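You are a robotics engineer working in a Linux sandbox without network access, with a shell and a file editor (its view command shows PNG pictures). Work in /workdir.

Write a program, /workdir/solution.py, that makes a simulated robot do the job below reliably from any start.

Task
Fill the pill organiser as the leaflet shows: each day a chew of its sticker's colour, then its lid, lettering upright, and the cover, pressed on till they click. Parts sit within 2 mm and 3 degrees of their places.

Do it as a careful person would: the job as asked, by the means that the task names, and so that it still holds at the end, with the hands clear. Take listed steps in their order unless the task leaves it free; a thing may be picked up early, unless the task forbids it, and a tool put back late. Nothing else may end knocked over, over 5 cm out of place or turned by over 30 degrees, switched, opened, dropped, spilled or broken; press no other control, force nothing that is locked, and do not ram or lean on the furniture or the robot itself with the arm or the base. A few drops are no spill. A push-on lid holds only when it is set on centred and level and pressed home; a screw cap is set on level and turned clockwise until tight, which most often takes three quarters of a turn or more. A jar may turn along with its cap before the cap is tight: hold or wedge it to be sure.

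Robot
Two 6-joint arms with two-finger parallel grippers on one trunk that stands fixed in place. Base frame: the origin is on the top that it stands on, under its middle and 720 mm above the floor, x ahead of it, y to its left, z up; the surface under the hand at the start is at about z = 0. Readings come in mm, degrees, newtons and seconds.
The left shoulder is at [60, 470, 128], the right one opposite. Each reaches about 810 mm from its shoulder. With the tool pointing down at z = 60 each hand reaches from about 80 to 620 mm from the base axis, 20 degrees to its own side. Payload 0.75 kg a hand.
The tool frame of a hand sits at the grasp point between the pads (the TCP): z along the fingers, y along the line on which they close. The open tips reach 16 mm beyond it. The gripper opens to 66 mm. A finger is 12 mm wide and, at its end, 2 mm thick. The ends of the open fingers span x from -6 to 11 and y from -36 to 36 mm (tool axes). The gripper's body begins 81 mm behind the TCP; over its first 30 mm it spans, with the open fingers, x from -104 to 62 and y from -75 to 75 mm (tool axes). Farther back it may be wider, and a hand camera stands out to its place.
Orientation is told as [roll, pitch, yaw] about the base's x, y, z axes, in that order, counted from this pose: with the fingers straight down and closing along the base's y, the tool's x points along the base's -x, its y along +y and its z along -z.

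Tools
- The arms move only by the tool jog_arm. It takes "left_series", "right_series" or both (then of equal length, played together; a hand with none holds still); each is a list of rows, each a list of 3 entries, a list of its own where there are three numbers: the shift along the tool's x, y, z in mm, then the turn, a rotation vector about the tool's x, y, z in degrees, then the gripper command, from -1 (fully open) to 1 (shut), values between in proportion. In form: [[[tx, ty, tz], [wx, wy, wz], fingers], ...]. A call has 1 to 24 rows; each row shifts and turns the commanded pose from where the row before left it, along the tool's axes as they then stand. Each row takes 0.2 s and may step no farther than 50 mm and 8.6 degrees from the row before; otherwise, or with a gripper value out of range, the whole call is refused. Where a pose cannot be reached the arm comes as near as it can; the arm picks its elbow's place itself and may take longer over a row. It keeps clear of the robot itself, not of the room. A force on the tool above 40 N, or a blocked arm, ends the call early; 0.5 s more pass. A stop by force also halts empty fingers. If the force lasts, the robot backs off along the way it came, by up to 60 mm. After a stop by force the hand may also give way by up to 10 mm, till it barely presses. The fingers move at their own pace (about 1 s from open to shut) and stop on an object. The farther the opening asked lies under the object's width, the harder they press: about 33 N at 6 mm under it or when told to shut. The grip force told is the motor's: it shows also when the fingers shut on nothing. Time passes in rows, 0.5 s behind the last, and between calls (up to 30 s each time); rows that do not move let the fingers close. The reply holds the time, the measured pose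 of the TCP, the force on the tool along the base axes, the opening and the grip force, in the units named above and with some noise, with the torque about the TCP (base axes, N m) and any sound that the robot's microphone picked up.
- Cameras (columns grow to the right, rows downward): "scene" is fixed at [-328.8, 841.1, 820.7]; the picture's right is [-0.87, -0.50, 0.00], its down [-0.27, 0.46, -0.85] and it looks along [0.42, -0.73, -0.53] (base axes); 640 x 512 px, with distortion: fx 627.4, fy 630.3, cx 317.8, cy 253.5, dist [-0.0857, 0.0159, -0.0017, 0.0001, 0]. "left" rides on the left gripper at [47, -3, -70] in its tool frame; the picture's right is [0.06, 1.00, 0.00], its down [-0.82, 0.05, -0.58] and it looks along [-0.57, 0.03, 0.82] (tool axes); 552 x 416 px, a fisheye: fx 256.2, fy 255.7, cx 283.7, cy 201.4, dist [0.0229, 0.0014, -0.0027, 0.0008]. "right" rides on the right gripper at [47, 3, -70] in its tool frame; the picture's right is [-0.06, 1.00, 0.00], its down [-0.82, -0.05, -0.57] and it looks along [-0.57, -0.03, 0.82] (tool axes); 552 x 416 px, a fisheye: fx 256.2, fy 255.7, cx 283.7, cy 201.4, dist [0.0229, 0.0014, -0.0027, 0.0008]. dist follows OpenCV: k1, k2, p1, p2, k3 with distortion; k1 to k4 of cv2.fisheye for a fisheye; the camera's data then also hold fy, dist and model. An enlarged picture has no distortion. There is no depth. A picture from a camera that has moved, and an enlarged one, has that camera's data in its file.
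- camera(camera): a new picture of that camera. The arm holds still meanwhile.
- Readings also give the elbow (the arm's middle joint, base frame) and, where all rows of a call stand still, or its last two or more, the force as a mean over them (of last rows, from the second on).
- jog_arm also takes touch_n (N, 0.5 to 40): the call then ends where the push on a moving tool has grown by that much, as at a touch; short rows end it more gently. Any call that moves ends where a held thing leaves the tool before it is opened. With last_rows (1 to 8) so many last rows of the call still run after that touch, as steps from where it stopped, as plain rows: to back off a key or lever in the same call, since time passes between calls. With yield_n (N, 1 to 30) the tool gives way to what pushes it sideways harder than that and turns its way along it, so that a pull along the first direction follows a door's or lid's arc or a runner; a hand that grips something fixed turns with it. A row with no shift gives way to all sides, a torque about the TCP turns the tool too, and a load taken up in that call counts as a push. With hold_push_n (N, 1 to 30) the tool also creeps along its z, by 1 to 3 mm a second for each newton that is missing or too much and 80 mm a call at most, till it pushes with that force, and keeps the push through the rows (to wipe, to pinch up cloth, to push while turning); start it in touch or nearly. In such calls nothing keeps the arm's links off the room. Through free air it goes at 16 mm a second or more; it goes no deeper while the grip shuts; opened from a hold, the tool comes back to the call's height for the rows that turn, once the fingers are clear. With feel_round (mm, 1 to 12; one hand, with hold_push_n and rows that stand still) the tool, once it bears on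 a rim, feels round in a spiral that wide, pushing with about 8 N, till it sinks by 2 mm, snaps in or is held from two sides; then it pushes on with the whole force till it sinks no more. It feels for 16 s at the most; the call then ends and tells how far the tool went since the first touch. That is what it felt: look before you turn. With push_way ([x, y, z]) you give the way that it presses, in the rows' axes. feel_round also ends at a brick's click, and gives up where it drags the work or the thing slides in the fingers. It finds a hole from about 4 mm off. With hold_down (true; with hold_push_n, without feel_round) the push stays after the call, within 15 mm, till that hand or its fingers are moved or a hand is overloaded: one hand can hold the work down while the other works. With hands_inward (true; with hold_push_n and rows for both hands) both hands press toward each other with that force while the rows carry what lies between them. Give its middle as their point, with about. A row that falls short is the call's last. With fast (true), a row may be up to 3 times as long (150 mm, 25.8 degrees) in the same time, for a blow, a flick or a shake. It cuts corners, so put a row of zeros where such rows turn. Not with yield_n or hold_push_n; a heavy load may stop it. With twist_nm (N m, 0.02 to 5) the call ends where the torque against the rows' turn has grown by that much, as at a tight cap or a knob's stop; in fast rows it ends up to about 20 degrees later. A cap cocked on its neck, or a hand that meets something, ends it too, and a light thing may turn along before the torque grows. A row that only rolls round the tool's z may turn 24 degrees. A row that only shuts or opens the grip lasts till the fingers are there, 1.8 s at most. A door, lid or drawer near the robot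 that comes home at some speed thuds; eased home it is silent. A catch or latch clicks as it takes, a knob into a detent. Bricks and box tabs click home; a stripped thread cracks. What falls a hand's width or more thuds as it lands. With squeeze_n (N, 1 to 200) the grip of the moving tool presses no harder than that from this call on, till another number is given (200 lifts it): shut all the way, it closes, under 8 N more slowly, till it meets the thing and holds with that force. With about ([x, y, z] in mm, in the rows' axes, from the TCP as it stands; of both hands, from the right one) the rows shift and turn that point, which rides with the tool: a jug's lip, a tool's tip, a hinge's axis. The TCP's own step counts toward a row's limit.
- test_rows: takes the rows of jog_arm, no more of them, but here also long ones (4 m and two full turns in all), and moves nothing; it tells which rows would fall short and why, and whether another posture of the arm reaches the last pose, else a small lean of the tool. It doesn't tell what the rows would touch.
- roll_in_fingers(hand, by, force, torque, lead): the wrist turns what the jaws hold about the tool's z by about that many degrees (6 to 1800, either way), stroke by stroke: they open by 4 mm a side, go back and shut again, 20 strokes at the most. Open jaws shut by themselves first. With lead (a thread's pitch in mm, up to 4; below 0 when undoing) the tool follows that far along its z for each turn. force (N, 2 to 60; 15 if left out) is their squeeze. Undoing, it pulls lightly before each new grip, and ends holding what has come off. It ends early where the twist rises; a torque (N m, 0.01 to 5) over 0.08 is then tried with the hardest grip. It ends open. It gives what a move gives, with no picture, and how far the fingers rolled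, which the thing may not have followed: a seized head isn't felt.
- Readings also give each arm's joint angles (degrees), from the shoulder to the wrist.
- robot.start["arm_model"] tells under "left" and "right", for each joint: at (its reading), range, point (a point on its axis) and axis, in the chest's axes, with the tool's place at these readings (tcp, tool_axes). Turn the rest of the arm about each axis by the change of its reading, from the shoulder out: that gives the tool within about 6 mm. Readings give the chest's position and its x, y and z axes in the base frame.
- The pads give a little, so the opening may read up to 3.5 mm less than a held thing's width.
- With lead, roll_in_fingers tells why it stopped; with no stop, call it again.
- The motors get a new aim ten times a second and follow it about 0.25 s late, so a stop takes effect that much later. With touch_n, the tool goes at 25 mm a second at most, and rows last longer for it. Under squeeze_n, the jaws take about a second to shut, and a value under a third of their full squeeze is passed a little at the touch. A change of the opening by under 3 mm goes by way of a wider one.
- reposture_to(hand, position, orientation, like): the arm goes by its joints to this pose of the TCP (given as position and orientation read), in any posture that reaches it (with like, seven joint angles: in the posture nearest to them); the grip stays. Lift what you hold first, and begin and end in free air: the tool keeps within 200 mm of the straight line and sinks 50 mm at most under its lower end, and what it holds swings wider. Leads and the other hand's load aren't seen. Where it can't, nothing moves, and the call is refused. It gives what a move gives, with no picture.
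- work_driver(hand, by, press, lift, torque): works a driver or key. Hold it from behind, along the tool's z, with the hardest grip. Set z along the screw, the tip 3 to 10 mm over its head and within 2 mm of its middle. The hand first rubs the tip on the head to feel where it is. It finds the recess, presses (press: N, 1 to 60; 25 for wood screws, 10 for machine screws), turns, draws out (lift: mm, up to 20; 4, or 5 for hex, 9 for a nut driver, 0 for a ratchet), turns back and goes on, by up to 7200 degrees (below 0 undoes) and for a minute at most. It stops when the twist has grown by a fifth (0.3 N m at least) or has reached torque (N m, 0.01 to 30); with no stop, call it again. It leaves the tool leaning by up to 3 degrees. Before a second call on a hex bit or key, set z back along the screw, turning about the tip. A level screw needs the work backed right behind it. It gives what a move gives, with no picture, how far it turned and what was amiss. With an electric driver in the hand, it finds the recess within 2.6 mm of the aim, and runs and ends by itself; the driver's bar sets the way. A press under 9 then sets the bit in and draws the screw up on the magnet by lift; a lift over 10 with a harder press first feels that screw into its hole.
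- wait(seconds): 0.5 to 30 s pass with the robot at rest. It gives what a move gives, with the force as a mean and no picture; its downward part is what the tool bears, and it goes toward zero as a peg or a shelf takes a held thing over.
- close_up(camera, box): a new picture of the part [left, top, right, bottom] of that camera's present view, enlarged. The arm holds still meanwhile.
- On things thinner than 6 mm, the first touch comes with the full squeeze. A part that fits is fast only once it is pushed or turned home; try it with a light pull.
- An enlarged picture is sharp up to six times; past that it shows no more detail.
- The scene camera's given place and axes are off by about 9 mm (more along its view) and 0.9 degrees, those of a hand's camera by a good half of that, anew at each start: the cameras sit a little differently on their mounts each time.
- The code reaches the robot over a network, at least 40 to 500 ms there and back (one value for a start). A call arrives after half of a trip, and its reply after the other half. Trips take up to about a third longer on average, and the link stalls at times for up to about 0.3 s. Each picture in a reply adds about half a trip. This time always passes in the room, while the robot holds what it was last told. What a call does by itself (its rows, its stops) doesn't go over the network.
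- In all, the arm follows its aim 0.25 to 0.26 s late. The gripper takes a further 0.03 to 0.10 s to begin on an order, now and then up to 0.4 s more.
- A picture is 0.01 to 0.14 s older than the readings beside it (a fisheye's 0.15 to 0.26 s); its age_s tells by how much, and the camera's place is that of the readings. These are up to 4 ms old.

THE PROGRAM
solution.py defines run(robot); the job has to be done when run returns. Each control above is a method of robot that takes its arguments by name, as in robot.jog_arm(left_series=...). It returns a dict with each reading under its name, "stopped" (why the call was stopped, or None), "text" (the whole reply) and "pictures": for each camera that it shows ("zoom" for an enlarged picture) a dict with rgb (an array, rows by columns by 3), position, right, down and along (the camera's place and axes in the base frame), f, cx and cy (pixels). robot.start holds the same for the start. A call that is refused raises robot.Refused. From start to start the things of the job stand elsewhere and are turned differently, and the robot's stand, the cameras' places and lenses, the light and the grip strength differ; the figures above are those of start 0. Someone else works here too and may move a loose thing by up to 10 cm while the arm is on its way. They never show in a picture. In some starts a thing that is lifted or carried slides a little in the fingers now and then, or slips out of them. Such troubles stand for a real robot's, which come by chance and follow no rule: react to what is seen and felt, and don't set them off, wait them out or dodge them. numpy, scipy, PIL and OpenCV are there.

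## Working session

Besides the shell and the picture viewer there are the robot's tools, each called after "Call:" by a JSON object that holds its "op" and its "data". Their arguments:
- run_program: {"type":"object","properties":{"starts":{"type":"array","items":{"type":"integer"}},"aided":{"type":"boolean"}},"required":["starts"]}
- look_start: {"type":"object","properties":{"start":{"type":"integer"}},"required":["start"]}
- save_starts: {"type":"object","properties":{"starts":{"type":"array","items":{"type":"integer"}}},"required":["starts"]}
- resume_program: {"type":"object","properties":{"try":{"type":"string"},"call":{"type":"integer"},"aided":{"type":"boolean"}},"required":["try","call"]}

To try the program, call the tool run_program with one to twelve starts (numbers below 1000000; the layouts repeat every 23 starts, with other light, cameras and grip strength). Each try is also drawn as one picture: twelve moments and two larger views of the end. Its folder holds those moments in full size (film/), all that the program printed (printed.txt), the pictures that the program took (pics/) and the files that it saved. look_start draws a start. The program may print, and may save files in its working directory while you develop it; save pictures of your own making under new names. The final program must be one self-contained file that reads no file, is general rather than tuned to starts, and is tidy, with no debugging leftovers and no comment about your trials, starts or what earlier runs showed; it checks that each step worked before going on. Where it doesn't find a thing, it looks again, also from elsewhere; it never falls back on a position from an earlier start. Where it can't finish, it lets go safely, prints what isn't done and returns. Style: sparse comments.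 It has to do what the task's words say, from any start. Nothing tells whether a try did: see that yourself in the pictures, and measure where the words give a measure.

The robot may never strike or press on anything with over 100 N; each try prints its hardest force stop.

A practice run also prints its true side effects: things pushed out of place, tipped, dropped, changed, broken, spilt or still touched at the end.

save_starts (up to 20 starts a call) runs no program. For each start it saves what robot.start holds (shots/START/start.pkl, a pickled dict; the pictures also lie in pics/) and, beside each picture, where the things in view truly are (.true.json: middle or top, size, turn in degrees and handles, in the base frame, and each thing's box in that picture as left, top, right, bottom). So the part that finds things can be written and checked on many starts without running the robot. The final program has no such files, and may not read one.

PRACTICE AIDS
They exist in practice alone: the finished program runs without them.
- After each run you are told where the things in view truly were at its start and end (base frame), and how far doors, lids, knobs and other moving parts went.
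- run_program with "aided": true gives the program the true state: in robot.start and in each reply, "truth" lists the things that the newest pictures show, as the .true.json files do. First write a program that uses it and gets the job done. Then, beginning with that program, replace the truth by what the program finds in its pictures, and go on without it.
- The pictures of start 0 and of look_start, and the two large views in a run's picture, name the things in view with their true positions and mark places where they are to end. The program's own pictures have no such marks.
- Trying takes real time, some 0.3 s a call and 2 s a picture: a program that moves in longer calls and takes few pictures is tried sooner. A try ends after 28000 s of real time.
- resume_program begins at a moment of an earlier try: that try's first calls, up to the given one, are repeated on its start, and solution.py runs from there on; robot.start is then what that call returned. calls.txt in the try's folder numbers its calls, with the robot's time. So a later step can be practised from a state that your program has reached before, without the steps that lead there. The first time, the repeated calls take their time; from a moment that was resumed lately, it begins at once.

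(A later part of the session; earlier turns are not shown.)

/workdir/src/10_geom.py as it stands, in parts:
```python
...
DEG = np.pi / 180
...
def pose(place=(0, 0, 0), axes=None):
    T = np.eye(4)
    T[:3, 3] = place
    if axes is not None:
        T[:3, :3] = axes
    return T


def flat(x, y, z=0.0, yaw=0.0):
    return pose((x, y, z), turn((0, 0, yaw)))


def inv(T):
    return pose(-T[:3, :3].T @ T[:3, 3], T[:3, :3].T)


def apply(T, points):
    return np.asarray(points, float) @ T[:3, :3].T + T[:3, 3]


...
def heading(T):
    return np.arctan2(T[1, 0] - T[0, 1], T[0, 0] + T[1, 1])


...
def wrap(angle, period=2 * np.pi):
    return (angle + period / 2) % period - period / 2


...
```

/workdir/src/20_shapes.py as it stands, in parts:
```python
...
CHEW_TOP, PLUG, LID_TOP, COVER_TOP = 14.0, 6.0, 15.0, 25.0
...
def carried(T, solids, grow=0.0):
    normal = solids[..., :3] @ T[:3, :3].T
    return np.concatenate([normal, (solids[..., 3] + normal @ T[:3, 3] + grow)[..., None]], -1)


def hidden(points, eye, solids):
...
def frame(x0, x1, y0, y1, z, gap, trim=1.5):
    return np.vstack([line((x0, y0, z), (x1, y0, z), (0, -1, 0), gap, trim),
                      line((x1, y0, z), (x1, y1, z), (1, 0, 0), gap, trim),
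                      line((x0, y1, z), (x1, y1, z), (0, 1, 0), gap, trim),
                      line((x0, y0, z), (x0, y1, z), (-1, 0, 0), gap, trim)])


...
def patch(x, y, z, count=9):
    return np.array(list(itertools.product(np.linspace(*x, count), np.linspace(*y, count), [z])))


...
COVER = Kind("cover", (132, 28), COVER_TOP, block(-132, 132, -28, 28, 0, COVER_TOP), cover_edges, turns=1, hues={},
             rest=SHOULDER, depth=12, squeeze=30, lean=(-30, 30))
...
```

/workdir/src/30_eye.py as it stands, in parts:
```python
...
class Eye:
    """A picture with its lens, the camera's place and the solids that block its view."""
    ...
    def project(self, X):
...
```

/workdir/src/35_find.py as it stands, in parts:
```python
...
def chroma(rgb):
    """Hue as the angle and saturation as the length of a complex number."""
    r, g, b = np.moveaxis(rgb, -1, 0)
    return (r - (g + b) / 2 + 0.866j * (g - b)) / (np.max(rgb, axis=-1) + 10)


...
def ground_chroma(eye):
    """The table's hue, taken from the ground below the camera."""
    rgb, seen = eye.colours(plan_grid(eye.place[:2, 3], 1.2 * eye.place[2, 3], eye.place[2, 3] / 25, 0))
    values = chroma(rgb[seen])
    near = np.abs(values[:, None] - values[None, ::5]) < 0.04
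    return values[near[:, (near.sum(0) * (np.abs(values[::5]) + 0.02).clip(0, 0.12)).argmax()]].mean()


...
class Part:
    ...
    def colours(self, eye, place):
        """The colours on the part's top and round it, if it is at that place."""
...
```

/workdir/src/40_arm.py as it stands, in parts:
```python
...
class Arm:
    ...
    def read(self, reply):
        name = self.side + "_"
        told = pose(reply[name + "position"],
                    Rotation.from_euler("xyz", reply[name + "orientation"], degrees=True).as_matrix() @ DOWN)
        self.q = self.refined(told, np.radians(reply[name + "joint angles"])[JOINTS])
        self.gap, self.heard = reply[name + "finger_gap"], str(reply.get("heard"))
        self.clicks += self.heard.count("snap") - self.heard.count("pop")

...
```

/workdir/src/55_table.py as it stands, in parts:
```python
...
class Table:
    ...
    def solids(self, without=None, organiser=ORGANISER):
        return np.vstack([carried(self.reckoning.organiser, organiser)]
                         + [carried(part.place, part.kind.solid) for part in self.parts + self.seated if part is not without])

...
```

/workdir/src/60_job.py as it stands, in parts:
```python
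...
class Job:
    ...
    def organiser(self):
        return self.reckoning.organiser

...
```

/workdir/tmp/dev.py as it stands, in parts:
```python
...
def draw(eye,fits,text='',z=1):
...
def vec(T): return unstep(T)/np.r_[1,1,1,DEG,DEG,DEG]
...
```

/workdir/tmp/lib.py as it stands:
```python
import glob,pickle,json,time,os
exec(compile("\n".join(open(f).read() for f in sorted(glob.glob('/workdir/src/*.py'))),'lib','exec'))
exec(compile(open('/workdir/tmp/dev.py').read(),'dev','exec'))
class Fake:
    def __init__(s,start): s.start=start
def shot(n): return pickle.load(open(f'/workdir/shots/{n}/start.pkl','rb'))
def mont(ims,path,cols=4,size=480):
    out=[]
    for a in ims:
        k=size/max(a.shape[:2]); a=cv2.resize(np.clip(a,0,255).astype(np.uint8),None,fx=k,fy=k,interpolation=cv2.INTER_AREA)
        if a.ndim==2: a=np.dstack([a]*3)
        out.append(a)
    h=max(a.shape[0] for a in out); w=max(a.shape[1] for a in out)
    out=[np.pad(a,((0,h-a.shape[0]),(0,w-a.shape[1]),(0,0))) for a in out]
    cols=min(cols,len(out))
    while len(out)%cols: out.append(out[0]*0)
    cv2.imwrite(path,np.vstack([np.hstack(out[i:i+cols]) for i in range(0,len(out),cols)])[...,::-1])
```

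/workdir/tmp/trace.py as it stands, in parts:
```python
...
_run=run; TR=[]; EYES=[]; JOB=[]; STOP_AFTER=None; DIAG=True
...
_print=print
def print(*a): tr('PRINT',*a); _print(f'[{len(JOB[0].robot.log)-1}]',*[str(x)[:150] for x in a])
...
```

```bash
cd /workdir; cat tmp/dev.py tmp/rp.py; grep -n -i "cover" runs/041_start53/trace.txt | head -40; grep -n -i "cover\|LOW" runs/041_start50/trace.txt | head -40
```

```text
import pickle,time,traceback
np.set_printoptions(precision=1,suppress=True,linewidth=200)
def draw(eye,fits,text='',z=1):
    im=eye.rgb*min(3,200/max(np.percentile(eye.rgb,98),1))
    im=np.ascontiguousarray(cv2.resize(im.clip(0,255).astype(np.uint8),None,fx=z,fy=z,interpolation=cv2.INTER_CUBIC))
    for f in fits:
        if not f.count: continue
        at=(eye.project(apply(f.pose,f.edges[:,:3]))+.5)*z-.5
        for p,a in zip(at,f.agree): cv2.circle(im,(int(p[0]*16),int(p[1]*16)),14,(0,255,0) if a else (255,0,0),-1,cv2.LINE_AA,4)
    cv2.putText(im,text,(4,16),0,.5,(255,255,0),1,cv2.LINE_AA)
    return im
def vec(T): return unstep(T)/np.r_[1,1,1,DEG,DEG,DEG]
class Rec:
    def __init__(s,robot):
        s.r=robot; s.start=robot.start; s.log=[('start',{},robot.start)]; s.Refused=robot.Refused; s.hook=None
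    def __getattr__(s,n):
        def f(**k):
            t=time.time()
            r=getattr(s.r,n)(**k); r['_dt']=time.time()-t; s.log.append((n,k,{**r,'pictures':{c:{**p,'rgb':cv2.imencode('.png',p['rgb'])[1]} for c,p in (r.get('pictures') or {}).items()}}))
            if s.hook: s.hook(n,k,r)
            return r
        return f
    def save(s): pickle.dump(s.log,open('log.pkl','wb'))
# replays a run with the present sources and dumps its pictures with their fits
exec(open('/workdir/tmp/lib.py').read())
exec(open('/workdir/tmp/trace.py').read())
import sys
class Done(BaseException): pass
class Replay:
    Refused=KeyError
    def __init__(s,log,n): s.L=log[:n]; s.start=log[0][2]; s.log=[log[0]]
    def __getattr__(s,n):
        def f(**k):
            if len(s.log)>=len(s.L) or s.L[len(s.log)][0]!=n: raise Done
            s.log.append(s.L[len(s.log)]); r=s.log[-1][2]; return {**r,'pictures':{c:{**p,'rgb':cv2.imdecode(p['rgb'],1)} for c,p in r['pictures'].items()}}
        return f
R=Replay(pickle.load(open(f'runs/{sys.argv[1]}/log.pkl','rb')),int(sys.argv[2]))
_m=Job.measure
def m(s,eye,part,place,*a,**k):
    r=_m(s,eye,part,place,*a,**k); eye.part=(part.kind.name,part.name,r.guess,r.pose,s.held is not None); return r
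Job.measure=m
try: _run(R)
except Done: pass
_print(len(R.log))
out=[]
for e in EYES:
    o=getattr(e,'fits',{}).get('organiser_edges')
    out.append(dict(n=e.n,white=e.arm.white,place=e.place,blockers=e.blockers,part=getattr(e,'part',None),org=o.pose if o and o.share>.6 else None,picture=list(R.log[e.n][2]['pictures'].values())[0],truth=R.log[e.n][2].get('truth')))
pickle.dump(out,open(f'runs/{sys.argv[1]}/eyes.pkl','wb'))
17:[43] SURVEY [ 316.5 -191.3    0.     0.     0.    -0.2] ['pink', 'brown', 'pink', 'green', 'brown', 'pink', 'green'] [('pink chew', 257, 40, 1.4), ('green chew', 302, 25, 2.0), ('Wednesday lid', 326, -400, 0.69), ('brown chew', 178, -50, 0.93), ('Tuesday lid', 194, -142, 0.68), ('green chew', 216, -42, 1.24), ('pink chew', 378, 66, 0.88), ('Saturday lid', 127, -176, 0.77), ('pink chew', 194, -243, 0.8), ('brown chew', 459, 52, 0.51), ('Sunday lid', 336, -522, 0.54), ('Friday lid', 477, -513, 0.57), ('Monday lid', 213, -408, 0.69), ('Thursday lid', 258, -511, 0.68), ('clear cover', 412, -200, 0.91)]
56:[96] PLAN clear cover right (np.False_, 0) [ 412.  -200.   -93.2] -> [ 328.8 -191.2   23.   -90.2]
59:[100]   measure clear cover 0.73 306 [-10.4  -4.4  -0.7   0.    0.2   0.2]
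60:[100]   measure clear cover 0.89 297 [ 0.9 -1.  -1.2 -0.  -0.1  0.1]
61:[100] COVER THERE True [ 408.1 -189.4   -0.7   -0.    -0.   -93. ] err [  5.3 103. ] z -0.7
62:[103]   measure clear cover 0.80 237 [-0.  -0.6 -1.2  0.1 -0.   0.2]
63:[103] PRINT Trying again: the clear cover is not where it was
64:[105] PLAN clear cover right (np.False_, 0) [ 408.1 -189.4  -93. ] -> [ 328.8 -191.1   23.   -90.2]
67:[110]   measure clear cover 0.68 287 [ 0.3 -0.4 -2.1 -0.1  0.2  0.5]
68:[110]   measure clear cover 0.90 280 [-0.1 -4.7 -3.4 -0.   0.2 -2.4]
69:[110] COVER THERE False [ 403.3 -287.8   -3.4   -0.    -0.   -92.6] err [0.8 4.6] z -3.4
70:[110] PLAN clear cover right (np.False_, 0) [ 403.3 -287.8  -92.6] -> [ 328.8 -191.2   23.   -90.2]
73:[115]   measure clear cover 0.94 395 [ 5.6  0.1  2.7  0.1  0.1 -0.4]
74:[115]   measure clear cover 0.94 395 [ 5.4 -0.5 -0.7  0.1  0.1  0.2]
75:[115] COVER THERE True [ 403.1 -293.4   -0.8   -0.    -0.   -93. ] err [ 0.6 -1. ] z -0.8
76:[118]   measure clear cover 0.96 282 [-0.  -0.5 -1.6  0.2 -0.2  0. ]
78:[120]   measure clear cover 0.90 267 [ 0.   0.1  1.3  0.2 -0.8  0.2]
83:[125]   grip clear cover 54.6 [0.6 0.  0.2 0.  0.2 0. ]
84:[127]   measure clear cover 0.89 246 [-0.  -0.3  0.9  0.2 -0.3  0.3]
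94:[139]   SNAP True clear cover [ 0.4 -1.3 -1.9  1.   0.2 -0.2]
95:[139] COVER OK
17:[43] SURVEY [323.8 -89.1   0.    0.    0.    0.3] ['pink', 'brown', 'pink', 'green', 'brown', 'pink', 'green'] [('Monday lid', 321, -414, 0.61), ('brown chew', 332, 244, 0.72), ('Saturday lid', 351, -297, 0.62), ('pink chew', 366, 114, 0.87), ('green chew', 376, 232, 0.38), ('pink chew', 521, -112, 0.53), ('green chew', 103, 7, 0.51), ('Friday lid', 215, -47, 1.08), ('pink chew', 136, 216, 0.55), ('Wednesday lid', 471, -284, 0.72), ('brown chew', 521, 93, 0.56), ('Sunday lid', 198, -310, 0.75), ('Thursday lid', 435, -472, 0.68), ('Tuesday lid', 62, -348, 0.05), ('clear cover', 436, -68, 1.13)]
56:[89] PLAN clear cover right (np.False_, 0) [436.  -68.  -83.7] -> [335.8 -89.1  23.  -89.7]
59:[93]   measure clear cover 0.81 296 [-2.1  3.5  0.4 -0.1  0.6  0. ]
60:[93]   measure clear cover 0.81 297 [-2.6 -0.5  0.4 -0.1  0.6  0. ]
61:[93] COVER THERE True [439.3 -65.5   0.4   0.    0.  -83.6] err [-1.5  1.8] z 0.4
62:[96]   measure clear cover 0.89 262 [-0.1  0.8 -2.7 -0.6  0.8  0.1]
63:[96]   LOW err [-0.7  1.9] z -2.3 [27, 33, 33, 52, 91, 88, 88, 19, 25]
64:[98]   measure clear cover 0.77 222 [0.  0.2 0.8 0.  0.3 0.1]
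65:[98] PRINT Trying again: the clear cover is not where it was
66:[101] PLAN clear cover right (np.False_, 0) [440.1 -65.4 -83.6] -> [335.9 -88.9  23.  -89.7]
69:[106]   measure clear cover 0.84 354 [ 1.2 -0.2  1.2  0.   0.1  0. ]
70:[106]   measure clear cover 0.83 350 [ 2.7 -0.2 -1.   0.   0.2  0.1]
71:[106] COVER THERE True [440.  -66.6  -1.    0.    0.  -83.5] err [-0.8  0.5] z -1.0
72:[109]   measure clear cover 0.96 286 [ 0.   0.1 -0.3  0.1  0.1 -0.1]
73:[109]   LOW err [-0.7  0.5] z -1.4 [25, 5, 100, 100, 100, 69, 55, 22, 55]
74:[111]   measure clear cover 0.89 258 [ 0.  -0.3  0.1  0.   0.2 -0.1]
75:[111]   LOW err [-1.   0.5] z -1.3 [33, 47, 58, 83, 97, 44, 61, 69, 16]
79:[118]   grip clear cover 54.6 [-0.   0.   0.2  0.  -0.4  0. ]
80:[120]   measure clear cover 0.77 209 [-0.  -0.5  0.6  0.2  0.2 -0.1]
90:[143]   SNAP True clear cover [ 1.4  0.3 -1.3  0.5 -1.6  0.3]
91:[143] COVER OK
100:[163] PLAN clear cover right (np.False_, 8) [440.7 -63.3 -83.6] -> [335.9 -88.7  23.  -89.7]
103:[167]   measure clear cover 0.69 221 [13.8  3.8  2.2  0.1  0.4  0.3]
104:[167]   measure clear cover 0.69 245 [-8.8  5.3 -0.6  0.2 -0.1  0.1]
105:[167] COVER THERE True [446.  -76.7   2.2   0.    0.  -83.4] err [110.1  10.6] z 2.2
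106:[170]   measure clear cover 0.81 247 [-0.1 -2.5 -1.3  0.   0.9 -0.6]
107:[170]   LOW err [107.6  10.5] z 1.0 [19, 30, 33, 94, 100, 22, 97, 100, 38]
108:[172]   measure clear cover 0.45 131 [ 0.  -2.7 -1.  -0.2 -0.9 -1. ]
109:[172] PRINT Trying again: the clear cover is not where it was
110:[175] PLAN clear cover right (np.False_, 0) [443.5 -76.9 -83.9] -> [335.9 -88.7  23.  -89.7]
113:[180]   measure clear cover 0.70 258 [10.7  3.3 -1.9 -0.  -0.4  0. ]
114:[180]   measure clear cover 0.67 239 [11.5  5.6 -4.7  0.1 -0.3 -0.1]
115:[180] COVER THERE True [448.  -87.1  -0.9   0.    0.  -83.9] err [112.    0.2] z -0.9
116:[183]   measure clear cover 0.86 258 [-0.  -1.3 -5.1 -0.2 -0.9  0. ]
117:[183]   LOW err [110.7   0.1] z -6.0 [50, 50, 86, 83, 55, 36, 27, 8, 80]
118:[185]   measure clear cover 0.78 221 [ 0.   1.1  4.4  0.1 -0.1  0.3]
119:[185] PRINT Trying again: the clear cover is not where it was
120:[188] PLAN clear cover right (np.False_, 0) [446.7 -87.2 -83.9] -> [335.9 -88.7  23.  -89.7]
123:[193]   measure clear cover 0.76 321 [-2.3 -0.2 -4.7  0.2 -0.2  0.6]
124:[193]   measure clear cover 0.29 124 [-7.7 -6.3  2.3 -0.1 -0.  -0.4]
```

```bash
cd /workdir; cat > tmp/rp2.py <<'EOF'
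# replays a cover test and dumps the cover views
exec(open('/workdir/tmp/lib.py').read())
exec(open('/workdir/tmp/trace.py').read())
exec(open('/workdir/tmp/cov.py').read())
import sys
flush=lambda:None
class Done(BaseException): pass
class Replay:
    Refused=KeyError
    def __init__(s,log,n): s.L=log[:n]; s.start=log[0][2]; s.log=[log[0]]
    def __getattr__(s,n):
        def f(**k):
            if len(s.log)>=len(s.L) or s.L[len(s.log)][0]!=n: raise Done
            s.log.append(s.L[len(s.log)]); r=s.log[-1][2]; return {**r,'pictures':{c:{**p,'rgb':cv2.imdecode(p['rgb'],1)} for c,p in r['pictures'].items()}}
        return f
R=Replay(pickle.load(open(f'runs/{sys.argv[1]}/log.pkl','rb')),10000)
_m=Job.measure; OUT={}
def m(s,eye,part,place,*a,**k):
    r=_m(s,eye,part,place,*a,**k)
    if part.kind is COVER and eye.n not in OUT:
        t=[t for t in R.log[eye.n][2].get('truth') or [] if 'cover' in t['name']]
        O=[t for n,k,r in R.log[:eye.n+1] for t in r.get('truth') or [] if 'pill org' in t['name']][-1]
        O=flat(*O['centre'][:2],0,(O['yaw']+90)*DEG)
        if abs(wrap(heading(O)-heading(s.organiser)))>1.5: O=O@flat(0,0,0,np.pi)
        T=s.organiser@inv(O)@flat(*t[0]['centre'][:2],0,t[0]['yaw']*DEG) if t else None
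        OUT[eye.n]=dict(n=eye.n,white=eye.arm.white,place=eye.place,blockers=eye.blockers,guess=place,organiser=s.organiser,held=s.held is not None,truth=T,t=t,
                        picture=list(R.log[eye.n][2]['pictures'].values())[0],solids=s.table.solids(part))
    return r
Job.measure=m
try: _run(R)
except (Done,KeyboardInterrupt): pass
_print(len(R.log),len(R.L),len(OUT))
pickle.dump(list(OUT.values()),open(f'runs/{sys.argv[1]}/cov.pkl','wb'))
EOF
for s in 50 53 54; do python3 tmp/rp2.py 041_start$s | tail -1; done & for s in 56 57 58; do python3 tmp/rp2.py 041_start$s | tail -1; done; wait
```

```text
200 200 8
154 154 4
244 244 24
162 162 7
271 271 18
305 306 17
```

```bash
cd /workdir; cat > tmp/t80.py <<'EOF'
exec(open('/workdir/tmp/lib.py').read())
def load(run):
    out=[]
    for d in pickle.load(open(f'runs/{run}/cov.pkl','rb')):
        e=Eye({**d['picture'],'rgb':cv2.imdecode(d['picture']['rgb'],1)}); e.rgb/=d['white']; e.place=d['place']; e.blockers=d['blockers']; d['eye']=e; d['run']=run; out.append(d)
    return out
D=[d for s in (50,53,54,56,57,58) for d in load(f'041_start{s}')]
if __name__=='__main__':
  for d in D:
    print(d['run'],d['n'],d['held'],round(d['place'][2,3]),None if d['truth'] is None else (vec(inv(d['guess'])@d['truth']),d['t'][0].get('tilt'),d['t'][0]['centre'][2]))
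EOF
python3 tmp/t80.py
```

```text
041_start50 93 False 201 (array([-0.2,  4.9,  0. ,  0. ,  0. ,  0. ]), 0, 13.0)
041_start50 96 False 159 (array([ 1.9,  1.3, -0.4,  0. ,  0. , -0. ]), 0, 13.0)
041_start50 98 False 120 (array([ 2. ,  0.5,  2.3,  0. ,  0. , -0.1]), 0, 13.0)
041_start50 106 False 198 (array([ 1.8,  0.5,  2.3,  0. ,  0. , -0.1]), 0, 13.0)
041_start50 109 False 163 (array([ 0.6,  0.7,  1. ,  0. ,  0. , -0.1]), 0, 13.0)
041_start50 111 False 120 (array([ 0.6,  0.6,  1.4,  0. ,  0. , -0. ]), 0, 13.0)
041_start50 120 True 106 (array([ 0.5, -0.4, -5. ,  0.6,  0.3,  0.2]), 1, 19.0)
041_start50 167 False 204 (array([  12.8, -106.8,    0. ,    0. ,    0. ,   -6. ]), 0, 30.0)
041_start50 170 False 160 (array([  -1.5, -110.6,   -2.2,    0. ,    0. ,   -6.3]), 0, 30.0)
041_start50 172 False 126 (array([  -0.3, -108.1,   -1. ,    0. ,    0. ,   -5.7]), 0, 30.0)
041_start50 180 False 201 (array([  -0.3, -108.1,   -1. ,    0. ,    0. ,   -5.7]), 0, 30.0)
041_start50 183 False 158 (array([ -11. , -111.4,    0.9,    0. ,    0. ,   -5.7]), 0, 30.0)
041_start50 185 False 116 (array([ -11. , -110.1,    6. ,    0. ,    0. ,   -5.8]), 0, 30.0)
041_start50 193 False 189 (array([ -10. , -110.3,    6. ,    0. ,    0. ,   -5.8]), 0, 30.0)
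041_start50 196 False 156 (array([  -8.8, -110.1,   10.7,    0. ,    0. ,   -6.3]), 0, 30.0)
041_start50 198 False 107 (array([  -8.8, -104.6,   13.5,    0. ,    0. ,   -6.3]), 0, 30.0)
041_start50 214 False 180 (array([  -9.4, -102.7,   14.8,    0. ,    0. ,   -6. ]), 0, 30.0)
041_start50 217 False 155 (array([ -10.9, -117.1,   14.2,    0. ,    0. ,   -6.5]), 0, 30.0)
041_start50 219 False 109 (array([ -10.2, -113.3,   10.2,    0. ,    0. ,   -6.1]), 0, 30.0)
041_start50 227 False 183 (array([ -10.2, -113.3,   10.2,    0. ,    0. ,   -6.1]), 0, 30.0)
041_start50 230 False 161 (array([ -12. , -116.7,    8.6,    0. ,    0. ,   -6. ]), 0, 30.0)
041_start50 232 False 113 (array([ -12.1, -114.9,    7. ,    0. ,    0. ,   -6.1]), 0, 30.0)
041_start50 240 False 189 (array([ -12.1, -114.9,    7. ,    0. ,    0. ,   -6.1]), 0, 30.0)
041_start50 243 False 162 (array([  -4.3, -121.3,   11.2,    0. ,    0. ,   -6.3]), 0, 30.0)
041_start53 100 False 199 (array([92.7, -4.3,  0. ,  0. ,  0. ,  0. ]), 0, 13.0)
041_start53 103 False 155 (array([103.1,  -0.2,   0.7,   0. ,   0. ,  -0.1]), 0, 13.0)
041_start53 110 False 200 (array([103.1,  -0.2,   0.7,   0. ,   0. ,  -0.1]), 0, 13.0)
041_start53 115 False 197 (array([ 4.5, -0.5,  3.4,  0. ,  0. , -0.6]), 0, 13.0)
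041_start53 118 False 154 (array([-1. , -0.6,  0.8,  0. ,  0. , -0.2]), 0, 13.0)
041_start53 120 False 115 (array([-1. , -0.1,  2.4,  0. ,  0. , -0.2]), 0, 13.0)
041_start53 127 True 103 (array([-0.6, -0.1, -8. ,  0.5,  0.2, -0.2]), 1, 22.0)
041_start54 103 False 190 (array([-5.1,  3.6,  0. ,  0. ,  0. , -1. ]), 0, 13.0)
041_start54 106 False 169 (array([ 0.2, -0.5,  2.6,  0. ,  0. ,  0.7]), 0, 13.0)
041_start54 108 False 128 (array([ 0.4, -0.7,  3.8,  0. ,  0. ,  0.6]), 0, 13.0)
041_start54 115 False 194 (array([ 0.5, -0.7,  3.8,  0. ,  0. ,  0.6]), 0, 13.0)
041_start54 119 False 140 (array([ 0.8, -0.7,  2.4,  0. ,  0. ,  0.6]), 0, 13.0)
041_start54 121 False 100 (array([ 0.7, -0.9,  2.8,  0. ,  0. ,  0.6]), 0, 13.0)
041_start54 145 True 84 (array([ 0.4, -0.8, -3.3, -0.1, -0.3,  0.5]), 0, 18.0)
041_start54 210 False 195 (array([  16. , -145.3,    0. ,    0. ,    0. ,  -12. ]), 0, 30.0)
041_start54 214 False 210 (array([   5.5, -137.5,   -6.7,    0. ,    0. ,  -10.9]), 0, 30.0)
041_start54 217 False 167 (array([  12.3, -139.1,   -4.1,    0. ,    0. ,  -10.8]), 0, 30.0)
041_start54 219 False 146 (array([  12.6, -139.2,  -14.2,    0. ,    0. ,  -10.8]), 0, 30.0)
041_start54 233 True 140 (array([  13.6, -138.5,  -28.4,    0.1,    0. ,  -11.2]), 0, 44.0)
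041_start54 248 False 205 (array([  12.6, -137.6,    0. ,    0. ,    0. ,  -11.2]), 0, 30.0)
041_start54 291 False 198 (array([  11.9, -146.7,    0. ,    0. ,    0. ,   -9. ]), 0, 30.0)
041_start54 295 False 197 (array([  32.7, -143.4,    3.9,    0. ,    0. ,   -9.6]), 0, 30.0)
041_start54 299 False 188 (array([  34. , -144.4,    8.2,    0. ,    0. ,   -9.4]), 0, 30.0)
041_start54 303 False 186 (array([  27.6, -149.4,   12.4,    0. ,    0. ,   -9.5]), 0, 30.0)
041_start56 97 False 199 (array([0.8, 1.2, 0. , 0. , 0. , 1. ]), 0, 13.0)
041_start56 101 False 152 (array([-1.6, -0.6,  0.2,  0. ,  0. ,  0.2]), 0, 13.0)
041_start56 103 False 116 (array([-1.5, -0.7,  0.6,  0. ,  0. ,  0.2]), 0, 13.0)
041_start56 113 True 97 (array([-2.7,  0. , -4.3,  2. ,  0.6,  0.1]), 1, 17.0)
041_start56 190 False 201 (array([  14.2, -154.6,    0. ,    0. ,    0. ,    1.7]), 0, 30.0)
041_start56 194 False 204 (array([   9. , -150.6,   -7.5,    0. ,    0. ,    1.3]), 0, 30.0)
041_start56 197 False 164 (array([   4.1, -148.9,   -5.4,    0. ,    0. ,    1.7]), 0, 30.0)
041_start56 199 False 141 (array([   3.9, -146.8,  -17.8,    0. ,    0. ,    1.6]), 0, 30.0)
041_start57 100 False 197 (array([ 6.4, -0.6,  0. ,  0. ,  0. ,  2. ]), 0, 13.0)
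041_start57 104 False 164 (array([-0.4, -0.4,  0.6,  0. ,  0. , -0.3]), 0, 13.0)
041_start57 106 False 123 (array([-0.4, -1.2,  1.6,  0. ,  0. , -0.2]), 0, 13.0)
041_start57 112 True 112 (array([-0.4, -0.6, -8.2, -0. ,  0.1, -0.3]), 0, 22.0)
041_start58 99 False 203 (array([-1.6,  4.3,  0. ,  0. ,  0. ,  0. ]), 0, 13.0)
041_start58 102 False 154 (array([-1.5, -0.4,  1. ,  0. ,  0. ,  0.6]), 0, 13.0)
041_start58 104 False 116 (array([-1.3,  0.5,  1.6,  0. ,  0. ,  0.3]), 0, 13.0)
041_start58 119 True 99 (array([-1.4,  0.6, -4.2,  1.2,  0.5,  0.1]), 1, 18.0)
041_start58 177 False 198 (array([  6.7, -93.6,   0. ,   0. ,   0. ,   0.2]), 0, 30.0)
041_start58 181 False 190 (array([  -6.3, -102.2,    7.9,    0. ,    0. ,   -0.2]), 0, 30.0)
041_start58 185 False 208 (array([ 21. , -95.8,  -5.7,   0. ,   0. ,  -0.7]), 0, 30.0)
041_start58 188 False 157 (array([ 11.2, -93.9, -11.8,   0. ,   0. ,  -0.2]), 0, 30.0)
041_start58 190 False 127 (array([ 11. , -91.8, -16.5,   0. ,   0. ,  -0.3]), 0, 30.0)
041_start58 202 True 118 (array([ 13.1, -92.2, -23.3,   0.7,   0.1,   0.7]), 0, 41.0)
041_start58 218 False 200 (array([ 11.5, -94.7,   0. ,   0. ,   0. ,  -0. ]), 0, 30.0)
041_start58 221 False 150 (array([  5. , -96.1, -16.6,   0. ,   0. ,  -0. ]), 0, 30.0)
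041_start58 223 False 132 (array([  4.5, -95.8, -16.4,   0. ,   0. ,  -0.3]), 0, 30.0)
041_start58 238 True 116 (array([  5.9, -98.8, -18.5,  -1.1,   0.2,  -0.6]), 0, 40.0)
041_start58 257 False 199 (array([  7.6, -99.7,   0. ,   0. ,   0. ,   0.3]), 0, 30.0)
041_start58 262 False 196 (array([   7. , -105.4,    5. ,    0. ,    0. ,    0. ]), 0, 30.0)
041_start58 267 False 197 (array([ 23.6, -98.3,   2.9,   0. ,   0. ,   0. ]), 0, 30.0)
041_start58 270 False 158 (array([  22.9, -104.4,    2.2,    0. ,    0. ,    0.1]), 0, 30.0)
```

```bash
cd /workdir; cat > tmp/t81.py <<'EOF'
__name__='x'
exec(open('/workdir/tmp/t80.py').read())
ims=[]
sel=[(50,93),(50,96),(50,98),(50,167),(53,100),(53,103),(53,110),(54,103),(54,108),(56,97),(57,100),(58,99)]
for d in D:
    if (int(d['run'][-2:]),d['n']) in sel:
        e=d['eye']; im=draw(e,[],f"{d['run'][-2:]} {d['n']}")
        for p in e.project(apply(inv(e.place)@d['guess'],frame(-132,132,-28,28,25,12)[:,:3])): cv2.circle(im,(int(p[0]),int(p[1])),1,(255,0,0),-1)
        ims.append(im)
mont(ims,'tmp/a.png',4,480)
EOF
python3 tmp/t81.py
```

```text
(no output)
```

View /workdir/tmp/a.png

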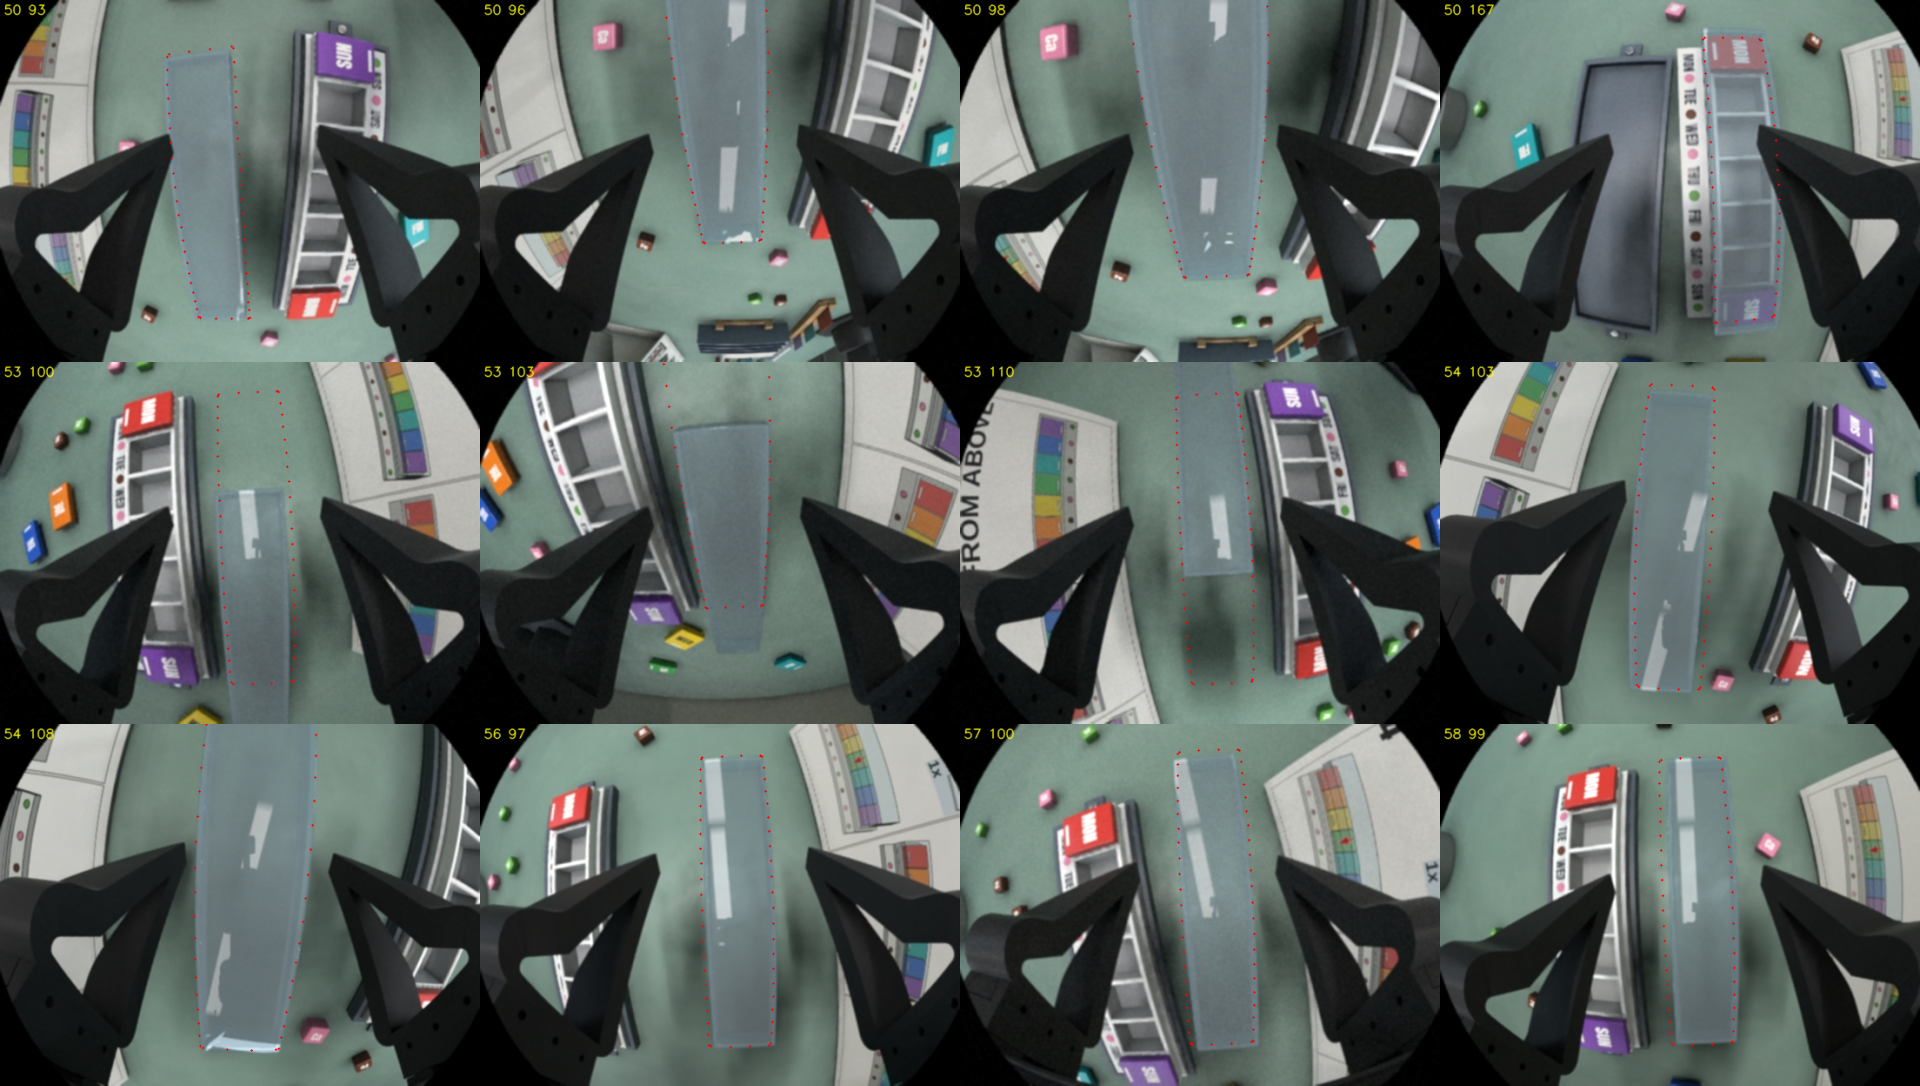

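```bash
cd /workdir; cat > tmp/t82.py <<'EOF'
__name__='x'
exec(open('/workdir/tmp/t80.py').read())
np.set_printoptions(precision=0)
def haziness(rgb,ground): return np.real((chroma(rgb)-ground)*np.exp(-1j*265*DEG))
def ends(eye,place):
    g=ground_chroma(eye); out=[]
    for side in (1,-1):
        r=[]
        for x in ((108,126),(138,160)):
            pts=apply(place,patch(np.multiply(x,side),(-20,20),COVER_TOP))
            rgb,seen=eye.colours(pts)
            if x[0]>132: seen&=~hidden(pts,eye.place[:3,3],carried(place,COVER.solid,3))
            r.append(1000*np.median(haziness(rgb[seen],g)) if seen.sum()>20 else np.nan)
        out.append(r)
    return np.array(out)
for d in D:
    if d['t'] and d['t'][0]['centre'][2]<14:
        T=d['truth']
        print(d['run'][-2:],d['n'],round(d['place'][2,3]),*[ends(d['eye'],T@pose((k,0,0))).ravel() for k in (-40,-15,0,15,40)])
EOF
python3 tmp/t82.py
```

```text
50 93 201 [77. 74.  1.  1.] [74.  5. 67.  0.] [79. -3. 88.  1.] [ 7. -5. 79. 28.] [-4. nan 76. 84.]
50 96 159 [nan nan  4.  5.] [nan nan 44.  4.] [nan nan 95.  4.] [nan nan 84. 32.] [nan nan 79. 91.]
50 98 120 [nan nan  8.  7.] [nan nan 65.  8.] [nan nan 97.  8.] [nan nan 97. 36.] [nan nan 86. 98.]
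50 106 198 [80. 86. -0. nan] [82. -4. 58.  0.] [ 93. -12.  78.  -0.] [ 15. -14.  71.  23.] [-14.  nan  69.  73.]
50 109 163 [80. 93. nan nan] [84.  1. nan nan] [94. -6. nan nan] [ 21. -10.  nan  nan] [  -6. -511.   nan   nan]
50 111 120 [82. 95. nan nan] [94.  3. nan nan] [93. -5. nan nan] [  23. -528.   nan   nan] [ -65. -466.   nan   nan]
53 100 199 [81. nan -6. -6.] [nan nan 34. -5.] [nan nan 73. -4.] [nan nan 74.  5.] [nan nan 73. 73.]
53 103 155 [75. 90.  5. nan] [90. 18. 72.  5.] [90.  2. 76.  6.] [46.  1. 77. 37.] [ 1.  4. 80. 76.]
53 110 200 [ nan  nan  -6. -11.] [nan nan 41. -9.] [nan nan 79. -3.] [nan nan 77. 11.] [nan nan 73. 77.]
53 115 197 [83. 86. -7. nan] [82. 26. 26. -8.] [92.  3. 73. -8.] [68.  2. 65.  1.] [ 2. nan 68. 69.]
53 118 154 [83. 91. nan nan] [89. 10. nan nan] [92.  1. nan nan] [35.  0. nan nan] [ 0. -1. nan nan]
53 120 115 [ 0.  8. nan nan] [  7. -69.  nan  nan] [  7. -83.  nan  nan] [-37. -82.  nan  nan] [-82. -83.  nan  nan]
54 103 190 [67. 71. -5. nan] [68. -1. 19. -5.] [88. -6. 86. -6.] [10. -5. 75. -2.] [-5. nan 76. 76.]
54 106 169 [70. nan -3. -6.] [nan nan  9. -3.] [nan nan 94. -3.] [nan nan 80.  1.] [nan nan 81. 84.]
54 108 128 [nan nan -4. nan] [nan nan  3. -5.] [ nan  nan 105.  -4.] [nan nan 86. -2.] [nan nan 81. 95.]
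54 115 194 [68. 72. -5. nan] [69.  1. 25. -4.] [89. -4. 85. -5.] [19. -6. 77.  1.] [-5. nan 79. 78.]
54 119 140 [75. 94. nan nan] [93.  3. nan nan] [ 93. -13.  nan  nan] [  16. -296.   nan   nan] [-181. -107.   nan   nan]
54 121 100 [83. 90. nan nan] [ 91. -89.  nan  nan] [  88. -293.   nan   nan] [  -1. -188.   nan   nan] [-282.  -18.   nan   nan]
56 97 199 [82. 86. -5. nan] [84. 13. 35. -4.] [94. -3. 74. -6.] [55. -1. 69.  5.] [-2. nan 68. 70.]
56 101 152 [nan nan -2.  2.] [nan nan 53. -0.] [nan nan 94. -3.] [nan nan 90. 14.] [nan nan 78. 93.]
56 103 116 [nan nan  2.  6.] [nan nan 55.  4.] [nan nan 92.  1.] [nan nan 93. 13.] [nan nan 79. 93.]
57 100 197 [82. 88. -6. nan] [84. 15. 46. -6.] [95. -3. 79. -6.] [48. -5. 71. 12.] [-5. nan 67. 72.]
57 104 164 [nan nan -3. -6.] [nan nan 55. -3.] [nan nan 97. -4.] [nan nan 84.  9.] [nan nan 74. 93.]
57 106 123 [ nan  nan -84. -84.] [ nan  nan -28. -86.] [ nan  nan  14. -84.] [ nan  nan  12. -59.] [nan nan -1. 14.]
58 99 203 [85. 92. -5. nan] [90. 11. 24. -5.] [100.  -4.  78.  -6.] [62. -2. 73. -1.] [-3.  3. 70. 75.]
58 102 154 [85. 96. nan nan] [91. -1. nan nan] [96. -3. nan nan] [20.  1. nan nan] [-2.  3. nan nan]
58 104 116 [88. 98. nan nan] [99.  9. nan nan] [97.  7. nan nan] [22.  8. nan nan] [ 8.  9. nan nan]
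```

```bash
cd /workdir; cat > tmp/t83.py <<'EOF'
import pickle,glob,collections
C=collections.Counter()
for f in sorted(glob.glob('runs/03[2-9]_*/log.pkl')+glob.glob('runs/04*/log.pkl')):
    for n,k,r in pickle.load(open(f,'rb')):
        if r.get('heard') or (n!='jog_arm' and 'heard' in r.get('text','')): C[n,str(r.get('heard'))[:90],'press' if 'hold_push_n' in k else '']+=1
for k,v in C.most_common(): print(v,k)
EOF
python3 tmp/t83.py; grep -h "OVERVIEW\|COVER THERE" runs/041_start5[678]/trace.txt runs/041_start54/trace.txt | head -30
```

```text
185 ('jog_arm', 'snap', 'press')
4 ('jog_arm', 'pop', '')
4 ('jog_arm', 'snap', '')
2 ('jog_arm', 'pop', 'press')
2 ('jog_arm', 'pop, pop', '')
1 ('jog_arm', 'snap, snap', 'press')
1 ('jog_arm', 'pop, snap', 'press')
[94] OVERVIEW [ -0.  -0. 200.  -0.  36.  -0.] 0.0
[97] COVER THERE True [433.7 -38.5  -0.2  -0.   -0.  -92.4] err [ 0.5 -1.6] z -0.2
[186] OVERVIEW [  0. -40. 200.  -0.  36.  -0.] 0.0
[190] COVER THERE False [431.9 -37.8   7.5  -0.   -0.  -91.5] err [150.7   5.6] z 7.5
[191] OVERVIEW [ -0.   0. 200.   0.  36.   0.] 0.0
[194] COVER THERE True [430.1 -43.7   5.4  -0.   -0.  -91.9] err [148.9  -0.3] z 5.4
[97] OVERVIEW [ -0.   0. 200.  -0.  36.   0.] 0.0
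[100] COVER THERE True [422.8 -58.7  -0.6  -0.   -0.  -96.2] err [ 0.3 -0.5] z -0.6
[96] OVERVIEW [ -0.   0. 200.   0.  36.   0.] 0.0
[99] COVER THERE True [420.7 -87.9  -1.   -0.   -0.  -91.1] err [ 0.4 -1.5] z -1.0
[173] OVERVIEW [ 60.  -40.  200.  -37.4   0.  176.1] 0.0
[177] COVER THERE False [429.4 -98.3  -7.9  -0.   -0.  -90.2] err [102.2  -5.9] z -7.9
[178] OVERVIEW [ 60.  -40.  200.  -37.4   0.  176.1] 0.0
[181] COVER THERE False [423.  -70.3   5.7   0.    0.  -89.8] err [95.5 22.1] z 5.7
[182] OVERVIEW [ 60.  -40.  200.  -37.4   0.  176.1] 0.5
[185] COVER THERE True [421.2 -80.9  11.8  -0.   -0.  -90.2] err [93.8 11.5] z 11.8
[214] OVERVIEW [ -0.  -0. 200.  -0.  36.  -0.] 0.0
[218] COVER THERE True [423.4 -87.4  16.6  -0.   -0.  -90.4] err [96.1  5. ] z 16.6
[253] OVERVIEW [ 60.  -40.  200.  -37.4   0.  176.1] 0.0
[257] COVER THERE False [432.8 -86.5  -5.   -0.   -0.  -90.4] err [105.4   7. ] z -5.0
[258] OVERVIEW [ -0.   0. 200.   0.  36.  -0.] 0.0
[262] COVER THERE False [425.8 -69.8  -2.9  -0.   -0.  -90.5] err [98.3 23.6] z -2.9
[263] OVERVIEW [ 60.  -40.  200.  -37.4   0.  176.1] 0.5
[267] COVER THERE True [431.9 -70.6  -2.2  -0.   -0.  -90.5] err [104.4  22.8] z -2.2
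[100] OVERVIEW [  0.   -0.  200.  -55.6   0.  171.2] 0.0
[103] COVER THERE True [467.   -2.   -2.6   0.    0.  -80. ] err [0.5 0.3] z -2.6
[112] OVERVIEW [  0.   -0.  200.  -55.6   0.  171.2] 0.0
[115] COVER THERE True [467.   -1.6  -2.4   0.    0.  -80. ] err [0.5 0.9] z -2.4
[207] OVERVIEW [ -0.   -0.  200.  -55.6   0.  171.2] 0.0
[210] COVER THERE False [463.2 -10.4   6.7   0.    0.  -79.5] err [134.   31.5] z 6.7
```

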